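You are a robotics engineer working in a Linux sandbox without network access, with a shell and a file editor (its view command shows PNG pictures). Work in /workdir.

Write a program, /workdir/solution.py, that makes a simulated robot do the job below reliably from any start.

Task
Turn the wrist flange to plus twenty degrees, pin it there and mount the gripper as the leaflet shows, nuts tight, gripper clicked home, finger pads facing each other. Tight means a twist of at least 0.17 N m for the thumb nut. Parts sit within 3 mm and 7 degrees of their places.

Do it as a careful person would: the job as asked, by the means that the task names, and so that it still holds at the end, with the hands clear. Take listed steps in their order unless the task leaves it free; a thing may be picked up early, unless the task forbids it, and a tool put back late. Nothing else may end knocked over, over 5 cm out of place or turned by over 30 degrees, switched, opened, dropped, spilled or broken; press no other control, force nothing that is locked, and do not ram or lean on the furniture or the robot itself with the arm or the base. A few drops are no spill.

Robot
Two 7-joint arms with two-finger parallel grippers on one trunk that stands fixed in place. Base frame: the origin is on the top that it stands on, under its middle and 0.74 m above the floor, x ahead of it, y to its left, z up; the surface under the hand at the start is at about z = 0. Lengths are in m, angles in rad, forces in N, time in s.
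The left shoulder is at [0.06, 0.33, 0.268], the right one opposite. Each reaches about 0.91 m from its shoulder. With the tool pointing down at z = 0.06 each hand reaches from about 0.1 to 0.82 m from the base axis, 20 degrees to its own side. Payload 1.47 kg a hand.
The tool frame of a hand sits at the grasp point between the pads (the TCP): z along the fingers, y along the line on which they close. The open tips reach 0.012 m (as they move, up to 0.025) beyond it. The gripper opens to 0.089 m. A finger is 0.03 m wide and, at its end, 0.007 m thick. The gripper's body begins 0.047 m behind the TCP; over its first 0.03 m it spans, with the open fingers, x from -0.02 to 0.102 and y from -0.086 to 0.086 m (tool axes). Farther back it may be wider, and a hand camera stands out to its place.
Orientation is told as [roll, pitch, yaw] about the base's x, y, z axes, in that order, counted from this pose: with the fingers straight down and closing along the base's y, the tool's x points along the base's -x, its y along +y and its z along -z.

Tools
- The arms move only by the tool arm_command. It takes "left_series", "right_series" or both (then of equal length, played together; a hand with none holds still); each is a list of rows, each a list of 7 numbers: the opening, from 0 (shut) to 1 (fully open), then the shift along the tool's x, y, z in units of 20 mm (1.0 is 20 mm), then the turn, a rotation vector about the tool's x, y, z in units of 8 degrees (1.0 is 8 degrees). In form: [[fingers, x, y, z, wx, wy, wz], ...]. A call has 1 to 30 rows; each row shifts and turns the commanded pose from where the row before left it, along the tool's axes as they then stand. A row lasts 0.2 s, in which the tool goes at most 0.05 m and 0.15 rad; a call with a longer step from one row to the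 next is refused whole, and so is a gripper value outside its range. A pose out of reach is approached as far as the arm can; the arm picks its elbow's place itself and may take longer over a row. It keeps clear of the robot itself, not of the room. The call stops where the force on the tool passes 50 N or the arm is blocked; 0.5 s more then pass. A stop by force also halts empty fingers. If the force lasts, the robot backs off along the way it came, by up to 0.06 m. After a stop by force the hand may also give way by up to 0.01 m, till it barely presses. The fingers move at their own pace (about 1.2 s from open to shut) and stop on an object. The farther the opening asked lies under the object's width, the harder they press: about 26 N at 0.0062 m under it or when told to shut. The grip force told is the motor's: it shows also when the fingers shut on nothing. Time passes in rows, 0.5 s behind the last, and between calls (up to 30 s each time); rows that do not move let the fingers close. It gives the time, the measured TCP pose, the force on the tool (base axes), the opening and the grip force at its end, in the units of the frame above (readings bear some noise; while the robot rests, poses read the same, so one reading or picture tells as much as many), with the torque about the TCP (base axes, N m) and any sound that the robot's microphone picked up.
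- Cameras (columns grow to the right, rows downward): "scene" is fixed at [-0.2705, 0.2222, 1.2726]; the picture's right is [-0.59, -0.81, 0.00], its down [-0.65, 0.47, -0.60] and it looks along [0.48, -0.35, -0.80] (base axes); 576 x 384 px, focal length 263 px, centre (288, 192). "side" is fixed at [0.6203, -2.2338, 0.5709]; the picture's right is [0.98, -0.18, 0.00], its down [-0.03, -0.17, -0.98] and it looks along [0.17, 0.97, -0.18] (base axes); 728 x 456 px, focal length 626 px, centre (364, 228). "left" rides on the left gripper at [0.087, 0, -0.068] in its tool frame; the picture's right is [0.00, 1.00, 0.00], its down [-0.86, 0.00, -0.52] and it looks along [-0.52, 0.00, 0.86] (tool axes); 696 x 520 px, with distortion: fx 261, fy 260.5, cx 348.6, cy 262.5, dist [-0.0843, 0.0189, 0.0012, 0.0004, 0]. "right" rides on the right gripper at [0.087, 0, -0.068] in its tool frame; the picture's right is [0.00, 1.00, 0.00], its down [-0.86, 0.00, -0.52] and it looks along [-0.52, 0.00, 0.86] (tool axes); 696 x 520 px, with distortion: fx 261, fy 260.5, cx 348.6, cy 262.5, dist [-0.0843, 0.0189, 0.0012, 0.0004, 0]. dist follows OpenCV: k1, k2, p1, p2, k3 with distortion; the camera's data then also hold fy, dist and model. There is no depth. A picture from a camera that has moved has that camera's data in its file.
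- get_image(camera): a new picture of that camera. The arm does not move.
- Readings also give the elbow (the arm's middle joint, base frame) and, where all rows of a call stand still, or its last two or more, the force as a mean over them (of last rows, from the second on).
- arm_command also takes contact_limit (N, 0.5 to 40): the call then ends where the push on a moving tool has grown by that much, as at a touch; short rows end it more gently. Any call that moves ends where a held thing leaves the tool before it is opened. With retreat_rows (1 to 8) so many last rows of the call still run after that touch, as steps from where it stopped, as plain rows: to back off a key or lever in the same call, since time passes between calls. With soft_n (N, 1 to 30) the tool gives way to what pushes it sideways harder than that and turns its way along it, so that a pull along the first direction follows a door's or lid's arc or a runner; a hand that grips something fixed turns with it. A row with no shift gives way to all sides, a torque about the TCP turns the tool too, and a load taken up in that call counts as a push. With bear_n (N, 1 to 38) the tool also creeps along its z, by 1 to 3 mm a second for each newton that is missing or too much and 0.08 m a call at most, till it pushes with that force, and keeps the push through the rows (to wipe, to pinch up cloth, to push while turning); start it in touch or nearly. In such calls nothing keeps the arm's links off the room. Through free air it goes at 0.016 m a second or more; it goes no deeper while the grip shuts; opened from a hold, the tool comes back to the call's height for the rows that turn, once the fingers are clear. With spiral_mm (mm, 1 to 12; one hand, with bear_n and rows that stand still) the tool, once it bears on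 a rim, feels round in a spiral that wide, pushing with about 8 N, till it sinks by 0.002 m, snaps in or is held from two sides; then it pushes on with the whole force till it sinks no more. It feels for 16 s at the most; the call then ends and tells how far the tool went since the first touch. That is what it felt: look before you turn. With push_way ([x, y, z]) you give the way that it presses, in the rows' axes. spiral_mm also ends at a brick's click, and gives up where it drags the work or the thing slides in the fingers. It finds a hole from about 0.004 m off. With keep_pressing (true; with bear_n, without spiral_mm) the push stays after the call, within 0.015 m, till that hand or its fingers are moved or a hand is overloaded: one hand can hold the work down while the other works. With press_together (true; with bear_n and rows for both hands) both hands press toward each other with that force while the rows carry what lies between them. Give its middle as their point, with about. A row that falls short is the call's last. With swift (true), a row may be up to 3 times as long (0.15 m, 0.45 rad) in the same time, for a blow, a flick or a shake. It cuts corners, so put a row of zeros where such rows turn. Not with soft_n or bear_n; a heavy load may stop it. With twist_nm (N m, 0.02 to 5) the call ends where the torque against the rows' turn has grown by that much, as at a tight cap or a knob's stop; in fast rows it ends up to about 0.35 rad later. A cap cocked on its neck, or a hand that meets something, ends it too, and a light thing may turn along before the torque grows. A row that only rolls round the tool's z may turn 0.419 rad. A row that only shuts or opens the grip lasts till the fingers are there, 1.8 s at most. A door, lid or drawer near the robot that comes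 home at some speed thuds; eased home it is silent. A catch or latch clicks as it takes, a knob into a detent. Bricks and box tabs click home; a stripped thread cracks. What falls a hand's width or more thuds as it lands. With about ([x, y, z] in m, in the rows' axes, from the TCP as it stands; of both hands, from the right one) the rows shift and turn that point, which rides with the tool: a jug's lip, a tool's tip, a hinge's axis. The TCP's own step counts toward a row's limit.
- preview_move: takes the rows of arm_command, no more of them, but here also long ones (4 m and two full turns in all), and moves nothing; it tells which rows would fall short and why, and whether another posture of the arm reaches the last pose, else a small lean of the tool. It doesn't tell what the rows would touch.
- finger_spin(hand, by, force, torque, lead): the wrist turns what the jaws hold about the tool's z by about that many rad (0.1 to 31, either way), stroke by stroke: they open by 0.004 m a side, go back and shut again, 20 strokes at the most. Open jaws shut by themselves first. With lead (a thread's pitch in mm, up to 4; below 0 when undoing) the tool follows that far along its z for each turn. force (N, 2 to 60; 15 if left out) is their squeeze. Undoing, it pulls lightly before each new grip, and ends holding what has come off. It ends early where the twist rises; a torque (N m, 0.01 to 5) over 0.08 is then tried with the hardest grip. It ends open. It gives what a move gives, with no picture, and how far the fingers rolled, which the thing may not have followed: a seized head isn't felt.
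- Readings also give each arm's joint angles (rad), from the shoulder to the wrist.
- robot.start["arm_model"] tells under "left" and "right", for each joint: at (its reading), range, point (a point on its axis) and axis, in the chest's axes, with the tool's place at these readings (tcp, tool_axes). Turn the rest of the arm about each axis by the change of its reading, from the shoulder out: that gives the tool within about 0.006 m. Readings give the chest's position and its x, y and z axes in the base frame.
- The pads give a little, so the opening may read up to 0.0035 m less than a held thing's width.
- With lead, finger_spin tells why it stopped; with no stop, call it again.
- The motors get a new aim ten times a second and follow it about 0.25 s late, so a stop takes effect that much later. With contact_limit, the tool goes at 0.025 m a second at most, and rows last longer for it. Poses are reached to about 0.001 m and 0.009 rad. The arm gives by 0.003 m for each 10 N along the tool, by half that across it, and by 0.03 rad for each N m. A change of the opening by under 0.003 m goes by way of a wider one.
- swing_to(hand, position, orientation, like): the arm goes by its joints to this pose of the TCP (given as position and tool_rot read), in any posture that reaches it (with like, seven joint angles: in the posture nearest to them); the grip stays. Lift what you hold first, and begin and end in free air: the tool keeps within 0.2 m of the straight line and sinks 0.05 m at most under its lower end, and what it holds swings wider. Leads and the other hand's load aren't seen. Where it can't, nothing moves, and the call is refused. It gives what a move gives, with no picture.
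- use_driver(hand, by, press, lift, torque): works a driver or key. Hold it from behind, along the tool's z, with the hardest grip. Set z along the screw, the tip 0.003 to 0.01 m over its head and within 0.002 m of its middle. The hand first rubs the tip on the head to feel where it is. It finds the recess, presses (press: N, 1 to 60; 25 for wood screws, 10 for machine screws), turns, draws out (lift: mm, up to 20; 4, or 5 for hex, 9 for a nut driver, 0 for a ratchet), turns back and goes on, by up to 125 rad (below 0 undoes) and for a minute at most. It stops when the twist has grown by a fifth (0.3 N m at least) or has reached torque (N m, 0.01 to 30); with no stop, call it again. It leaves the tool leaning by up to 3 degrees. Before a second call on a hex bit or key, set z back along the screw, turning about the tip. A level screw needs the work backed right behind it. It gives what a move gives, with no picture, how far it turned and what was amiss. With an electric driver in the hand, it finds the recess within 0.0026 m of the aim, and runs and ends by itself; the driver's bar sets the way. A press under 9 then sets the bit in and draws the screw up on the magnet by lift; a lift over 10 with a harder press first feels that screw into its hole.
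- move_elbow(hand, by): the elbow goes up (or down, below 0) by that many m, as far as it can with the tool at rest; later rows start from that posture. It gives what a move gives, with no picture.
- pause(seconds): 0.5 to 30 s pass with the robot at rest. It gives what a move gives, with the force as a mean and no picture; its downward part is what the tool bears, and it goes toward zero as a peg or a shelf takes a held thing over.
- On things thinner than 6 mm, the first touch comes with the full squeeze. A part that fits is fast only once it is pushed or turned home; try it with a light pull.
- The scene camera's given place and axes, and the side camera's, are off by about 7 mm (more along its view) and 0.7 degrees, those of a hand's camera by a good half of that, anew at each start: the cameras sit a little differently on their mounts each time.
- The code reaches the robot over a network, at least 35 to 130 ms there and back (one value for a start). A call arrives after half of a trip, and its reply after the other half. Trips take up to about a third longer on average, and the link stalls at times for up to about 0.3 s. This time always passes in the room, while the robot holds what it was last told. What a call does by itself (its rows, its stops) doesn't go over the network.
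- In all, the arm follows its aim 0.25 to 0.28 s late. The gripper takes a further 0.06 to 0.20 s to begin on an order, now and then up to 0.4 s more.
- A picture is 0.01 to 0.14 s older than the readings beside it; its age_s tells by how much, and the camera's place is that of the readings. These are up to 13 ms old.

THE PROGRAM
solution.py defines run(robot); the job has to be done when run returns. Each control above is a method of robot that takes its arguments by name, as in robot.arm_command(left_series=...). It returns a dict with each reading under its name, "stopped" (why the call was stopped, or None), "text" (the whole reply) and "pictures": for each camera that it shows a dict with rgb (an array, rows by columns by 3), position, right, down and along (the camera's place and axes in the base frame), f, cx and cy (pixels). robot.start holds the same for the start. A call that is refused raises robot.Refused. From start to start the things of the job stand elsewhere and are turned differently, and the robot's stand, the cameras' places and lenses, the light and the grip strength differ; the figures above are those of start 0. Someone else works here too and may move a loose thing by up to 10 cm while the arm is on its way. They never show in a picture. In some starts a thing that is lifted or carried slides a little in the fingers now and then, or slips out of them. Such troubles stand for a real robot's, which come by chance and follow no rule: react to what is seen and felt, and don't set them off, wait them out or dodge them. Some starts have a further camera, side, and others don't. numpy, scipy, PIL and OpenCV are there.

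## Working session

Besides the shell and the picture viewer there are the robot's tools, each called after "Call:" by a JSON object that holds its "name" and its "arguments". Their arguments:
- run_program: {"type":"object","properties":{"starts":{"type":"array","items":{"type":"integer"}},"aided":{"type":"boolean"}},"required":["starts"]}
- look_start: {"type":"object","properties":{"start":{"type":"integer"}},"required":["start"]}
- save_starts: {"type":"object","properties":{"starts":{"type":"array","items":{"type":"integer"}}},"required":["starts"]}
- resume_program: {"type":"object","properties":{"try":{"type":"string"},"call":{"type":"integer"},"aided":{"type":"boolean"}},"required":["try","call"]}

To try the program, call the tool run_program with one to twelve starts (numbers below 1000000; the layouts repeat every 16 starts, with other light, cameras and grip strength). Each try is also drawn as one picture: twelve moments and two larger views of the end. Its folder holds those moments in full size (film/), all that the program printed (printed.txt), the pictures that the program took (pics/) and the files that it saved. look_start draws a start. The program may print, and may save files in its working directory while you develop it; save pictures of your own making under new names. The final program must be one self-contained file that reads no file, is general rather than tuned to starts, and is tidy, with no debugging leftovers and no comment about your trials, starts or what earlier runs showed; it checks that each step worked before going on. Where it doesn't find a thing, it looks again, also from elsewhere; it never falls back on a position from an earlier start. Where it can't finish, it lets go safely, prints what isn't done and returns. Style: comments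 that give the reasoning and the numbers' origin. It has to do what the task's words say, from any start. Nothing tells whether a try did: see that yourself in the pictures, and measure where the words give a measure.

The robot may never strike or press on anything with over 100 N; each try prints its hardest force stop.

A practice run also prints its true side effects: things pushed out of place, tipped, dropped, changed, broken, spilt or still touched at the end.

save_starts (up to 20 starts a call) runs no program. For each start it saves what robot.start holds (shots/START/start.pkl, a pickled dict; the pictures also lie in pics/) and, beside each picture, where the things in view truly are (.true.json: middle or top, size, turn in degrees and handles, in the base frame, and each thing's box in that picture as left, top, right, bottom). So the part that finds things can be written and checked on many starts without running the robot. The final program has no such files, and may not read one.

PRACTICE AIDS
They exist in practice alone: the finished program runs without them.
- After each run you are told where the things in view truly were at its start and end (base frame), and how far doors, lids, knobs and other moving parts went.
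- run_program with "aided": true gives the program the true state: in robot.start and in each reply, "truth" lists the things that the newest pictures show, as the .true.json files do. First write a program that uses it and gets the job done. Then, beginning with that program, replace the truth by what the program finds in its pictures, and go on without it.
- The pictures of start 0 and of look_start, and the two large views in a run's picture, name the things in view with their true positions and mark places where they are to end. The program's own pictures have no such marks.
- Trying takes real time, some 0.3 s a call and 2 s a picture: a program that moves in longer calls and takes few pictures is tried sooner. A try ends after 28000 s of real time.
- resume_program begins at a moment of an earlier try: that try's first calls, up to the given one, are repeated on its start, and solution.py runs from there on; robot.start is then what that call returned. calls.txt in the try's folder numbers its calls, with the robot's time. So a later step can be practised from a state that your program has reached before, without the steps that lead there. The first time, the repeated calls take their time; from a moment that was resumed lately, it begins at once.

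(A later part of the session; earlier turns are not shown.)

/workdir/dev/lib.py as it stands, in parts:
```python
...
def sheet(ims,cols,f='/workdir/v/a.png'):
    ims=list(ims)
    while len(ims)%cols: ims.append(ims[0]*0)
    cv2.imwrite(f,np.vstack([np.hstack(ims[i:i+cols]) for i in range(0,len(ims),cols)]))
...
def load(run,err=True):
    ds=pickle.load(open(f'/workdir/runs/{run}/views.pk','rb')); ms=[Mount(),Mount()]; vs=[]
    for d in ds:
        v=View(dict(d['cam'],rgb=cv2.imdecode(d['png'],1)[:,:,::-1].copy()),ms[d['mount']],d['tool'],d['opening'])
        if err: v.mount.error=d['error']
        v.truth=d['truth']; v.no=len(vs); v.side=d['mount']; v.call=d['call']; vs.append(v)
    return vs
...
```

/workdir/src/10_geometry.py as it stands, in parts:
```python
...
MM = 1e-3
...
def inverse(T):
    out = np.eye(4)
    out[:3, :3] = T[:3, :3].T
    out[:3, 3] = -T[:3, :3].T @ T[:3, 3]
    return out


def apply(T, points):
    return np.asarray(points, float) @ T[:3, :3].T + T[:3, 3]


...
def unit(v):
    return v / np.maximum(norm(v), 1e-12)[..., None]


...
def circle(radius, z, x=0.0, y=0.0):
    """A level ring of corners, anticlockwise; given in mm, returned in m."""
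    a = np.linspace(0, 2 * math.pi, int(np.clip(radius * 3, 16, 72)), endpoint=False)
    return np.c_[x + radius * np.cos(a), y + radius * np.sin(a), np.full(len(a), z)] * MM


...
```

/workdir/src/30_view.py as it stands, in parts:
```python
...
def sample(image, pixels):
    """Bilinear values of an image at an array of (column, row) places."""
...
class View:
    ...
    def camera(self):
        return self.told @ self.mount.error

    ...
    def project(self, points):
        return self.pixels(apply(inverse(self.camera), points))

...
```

View /workdir/v/a.png

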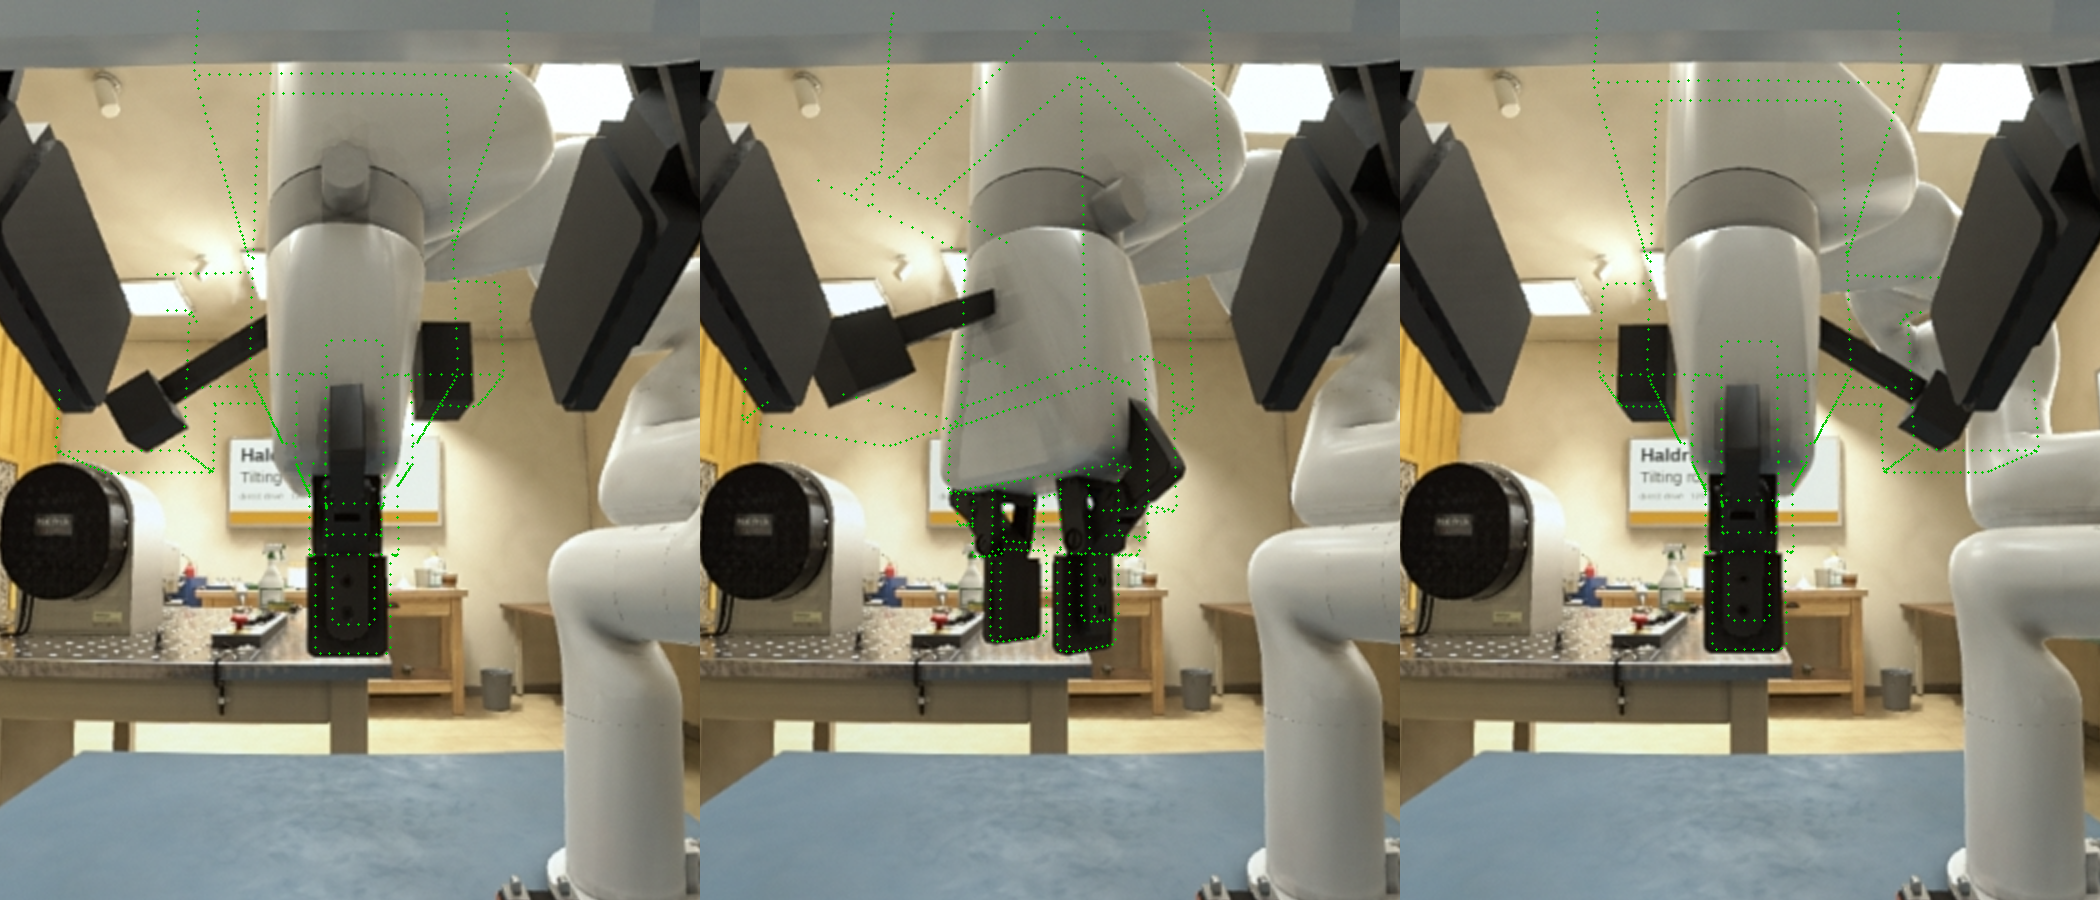

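```bash
cd /workdir && cat > /tmp/m.py <<'E'
exec(open('/workdir/dev/lib.py').read())
ims=[]
vs=load('013_start9');P=pickle.load(open('/workdir/runs/013_start9/probe.pk','rb'))
k=3
for i,ax,o in ((0,(1,0,0),0),(1,(.707,.707,0),0),(2,(0,1,0),0)):
    v=vs[i];T,op=P[i]
    if i==1:
        e=apply(inverse(T),v.camera[:3,3]); ax=unit(np.array([-e[1],e[0],0]))
    print(apply(inverse(T),v.camera[:3,3])*1e3,ax,op)
    u,z=np.meshgrid(np.arange(-100,120,1/k),np.arange(-240,30,1/k))
    pts=(u[...,None]*np.array(ax)+z[...,None]*np.array([0,0,1.]))*MM
    im=sample(v.raw[:,:,::-1].copy(),v.project(apply(T,pts))).copy(); im=((im/255.)**.7*255).astype(np.uint8)
    for a in range(-100,120,10):
        for b in range(-240,30,10): cv2.circle(im,((a+100)*k,(b+240)*k),2 if a%50==0 and b%50==0 else 1,(0,0,255) if a%50==0 or b%50==0 else (0,200,0),-1)
    for a in range(-50,120,50): cv2.putText(im,str(a),((a+100)*k,12),0,.5,(255,0,0),1)
    for b in range(-200,30,50): cv2.putText(im,str(b),(0,(b+240)*k),0,.5,(255,0,0),1)
    ims.append(im)
sheet(ims,3)
E
python3 /tmp/m.py
```

```text
[   4.119 -235.844   -9.643] (1, 0, 0) 0.0355
[ 171.894 -165.894   -8.864] [0.694 0.72  0.   ] 0.0355
[239.914   2.356  -8.513] (0, 1, 0) 0.0355
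```

View /workdir/v/a.png

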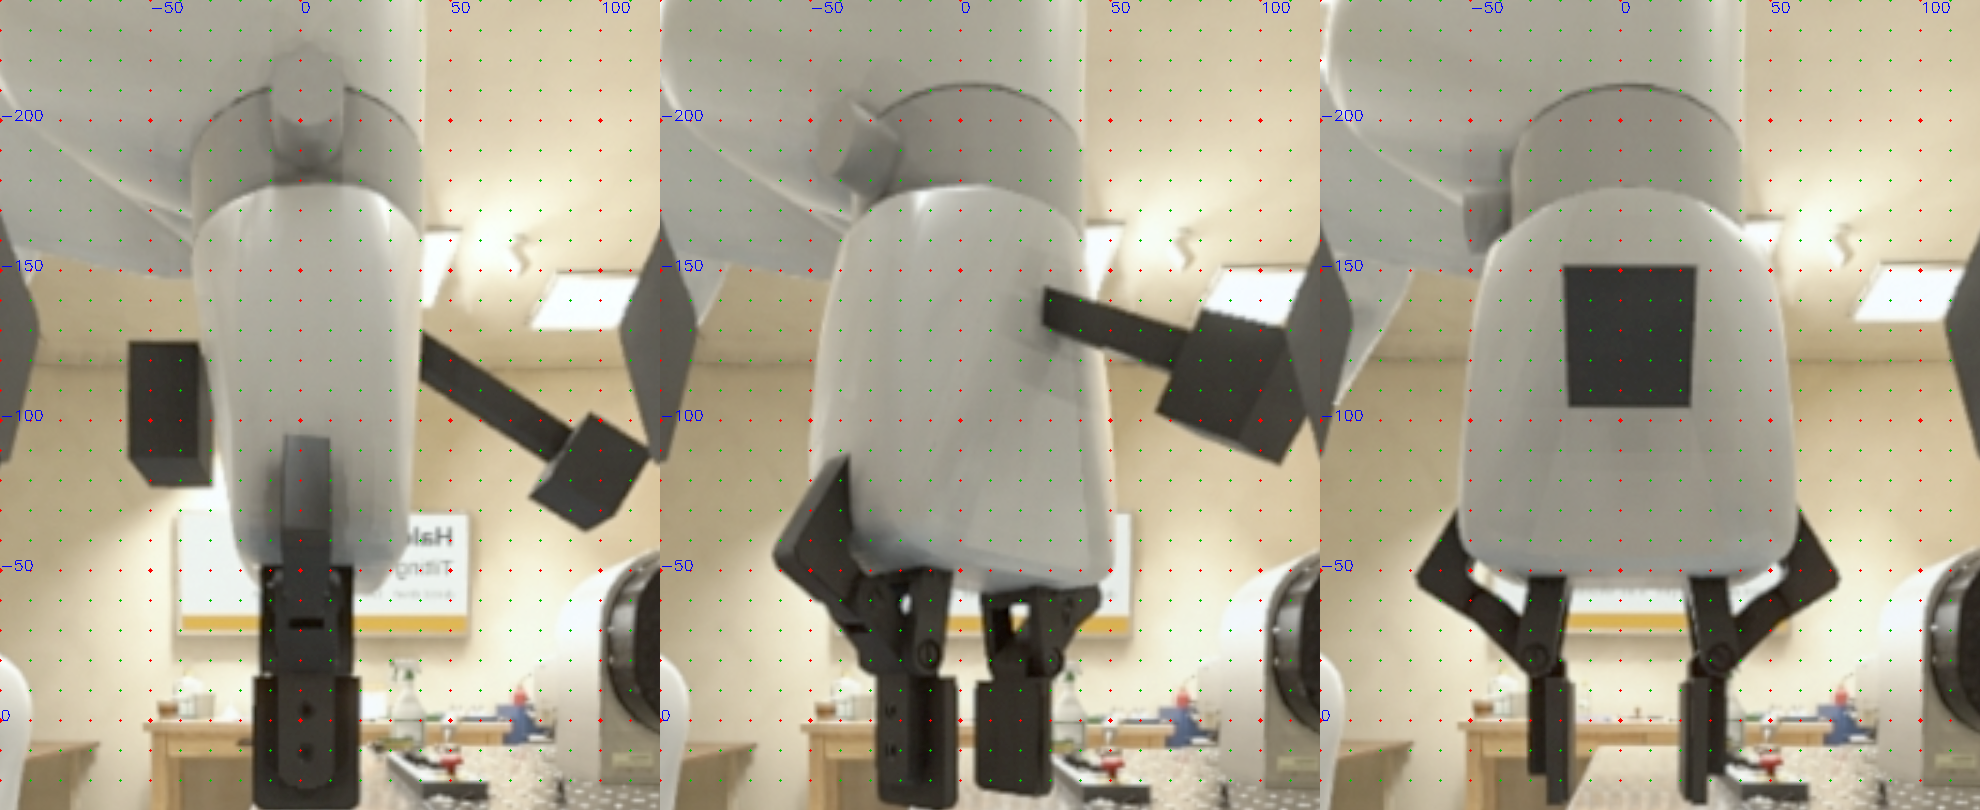

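```bash
cd /workdir && grep -h -E "first touch|\] felt" runs/011_*/log.txt | sed 's/; the commanded.*//; s/true.*//' | cut -c1-220 | head -40; grep -h "push12" runs/011_*/log.txt | sed 's/true.*//' | cut -c1-120;  python3 - <<'E'
import pickle,numpy as np
np.set_printoptions(precision=1,suppress=True)
o=[]
for s in range(16):
    d=pickle.load(open(f'/workdir/shots/{s}/start.pkl','rb'))
    o.append([(np.array(d['pictures'][k]['position'])-d[k+'_position'])*[-1e3,1e3,-1e3] for k in('left','right')])
o=np.array(o).reshape(-1,3);print(o.min(0),o.max(0))
E
```

```text
[92 180s v28]    > arm_command the left tool went since the first touch: [0.0002, 0.001, -0.0091] | stopped in row 3 (left hand): it sank and bears again, or is held from two sides
[92 180s v28] felt dowel [ 1.44  0.3  -0.6 ] [0.9 0.  1.3] [] 
[121 223s v34]    > arm_command the left tool went since the first touch: [-0.0002, 0.0025, -0.024] | stopped in row 3 (left hand): it sank and bears again, or is held from two sides
[121 223s v34] felt adapter plate [ 0.4   0.73 -0.2 ] [ 0.3 -0.1  0.3] [] 
[144 289s v44]    > arm_command the right tool went since the first touch: [0.0003, -0.0014, -0.0006]
[144 289s v44] felt adapter plate [ 0.67 -1.47 -0.7 ] [-1.1  4.1 -0.4] [] 
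[93 184s v28]    > arm_command the left tool went since the first touch: [-0.0006, 0.0012, -0.0091] | head pan, tilt: [-0.052, 1.171] | stopped in row 3 (left hand): it sank and bears again, or is held from two sides
[93 184s v28] felt dowel [-0.67  0.34 -1.1 ] [-1.2 -0.6  1.1] [] 
[228 717s v58]    > arm_command the right tool went since the first touch: [0.0004, -0.0009, -0.0075] | head pan, tilt: [-0.052, 1.171] | heard: snap | stopped in row 3 (right hand): it sank and bears again, or is held f
[228 717s v58] felt air gripper [ 0.88 -0.66 -0.1 ] [ 2.   1.2 -2.3] ['snap'] 
[253 755s v64]    > arm_command the right tool went since the first touch: [-0.0001, -0.0011, -0.0087] | head pan, tilt: [-0.052, 1.171] | stopped in row 3 (right hand): it sank and bears again, or is held from two sides
[253 755s v64] felt gripper finger [-0.12 -0.86 -0.1 ] [-0.9  0.6  1.8] [] 
[236 762s v58]    > arm_command the left tool went since the first touch: [-0.0003, 0.0003, -0.0008] | heard: snap | stopped in row 3 (left hand): it sank and bears again, or is held from two sides
[236 762s v58] felt air gripper [ 0.16 -0.15  5.1 ] [ 0.9 -2.5 -2.8] ['snap'] 
[67 132s v22]    > arm_command the right tool went since the first touch: [0.0002, -0.0012, -0.022] | stopped in row 3 (right hand): it sank and bears again, or is held from two sides
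[67 132s v22] felt index pin [-0.28  0.3   0.  ] [-0.4 -0.4  0.8] [] 
[92 183s v28]    > arm_command the left tool went since the first touch: [-0.0015, 0.002, -0.0117] | stopped in row 3 (left hand): it sank and bears again, or is held from two sides
[92 183s v28] felt dowel [-0.24 -0.2  -2.1 ] [ 0.1 -0.1  1. ] [] 
[68 141s v22] push12 index pin [ 0.79 -0.71 -0.7 ] [-0.3  4.6 10.1] [] 
[68 145s v22] push12 index pin [ 0.28 -0.5   0.3 ] [-0.2  0.1  0.3] [] 
[69 147s v22] push12 index pin [0.37 0.47 0.  ] [-0.4  0.5  0.8] [] 
[117 219s v34] push12 adapter plate [ 0.2  -0.04 -0.1 ] [-1.   1.5  0.5] [] 
[177 478s v46] push12 thumb nut [0.34 0.77 6.5 ] [ 0.1 -1.1  0.3] [] 
[227 714s v58] push12 air gripper [0.38 0.34 7.7 ] [ 1.   0.2 -0.7] [] 
[68 145s v22] push12 index pin [ 0.1  -1.01 -0.7 ] [ 0.4 -0.7  0.8] [] 
[92 184s v28] push12 dowel [ 0.21 -0.83 -0.3 ] [ 0.4 -0.3  2.2] [] 
[235 760s v58] push12 air gripper [ 0.56 -0.35 12.3 ] [-0.3  0.3 -2.7] [] 
[ 85.8  -0.8 -68.5] [ 87.5   1.  -67.5]
```

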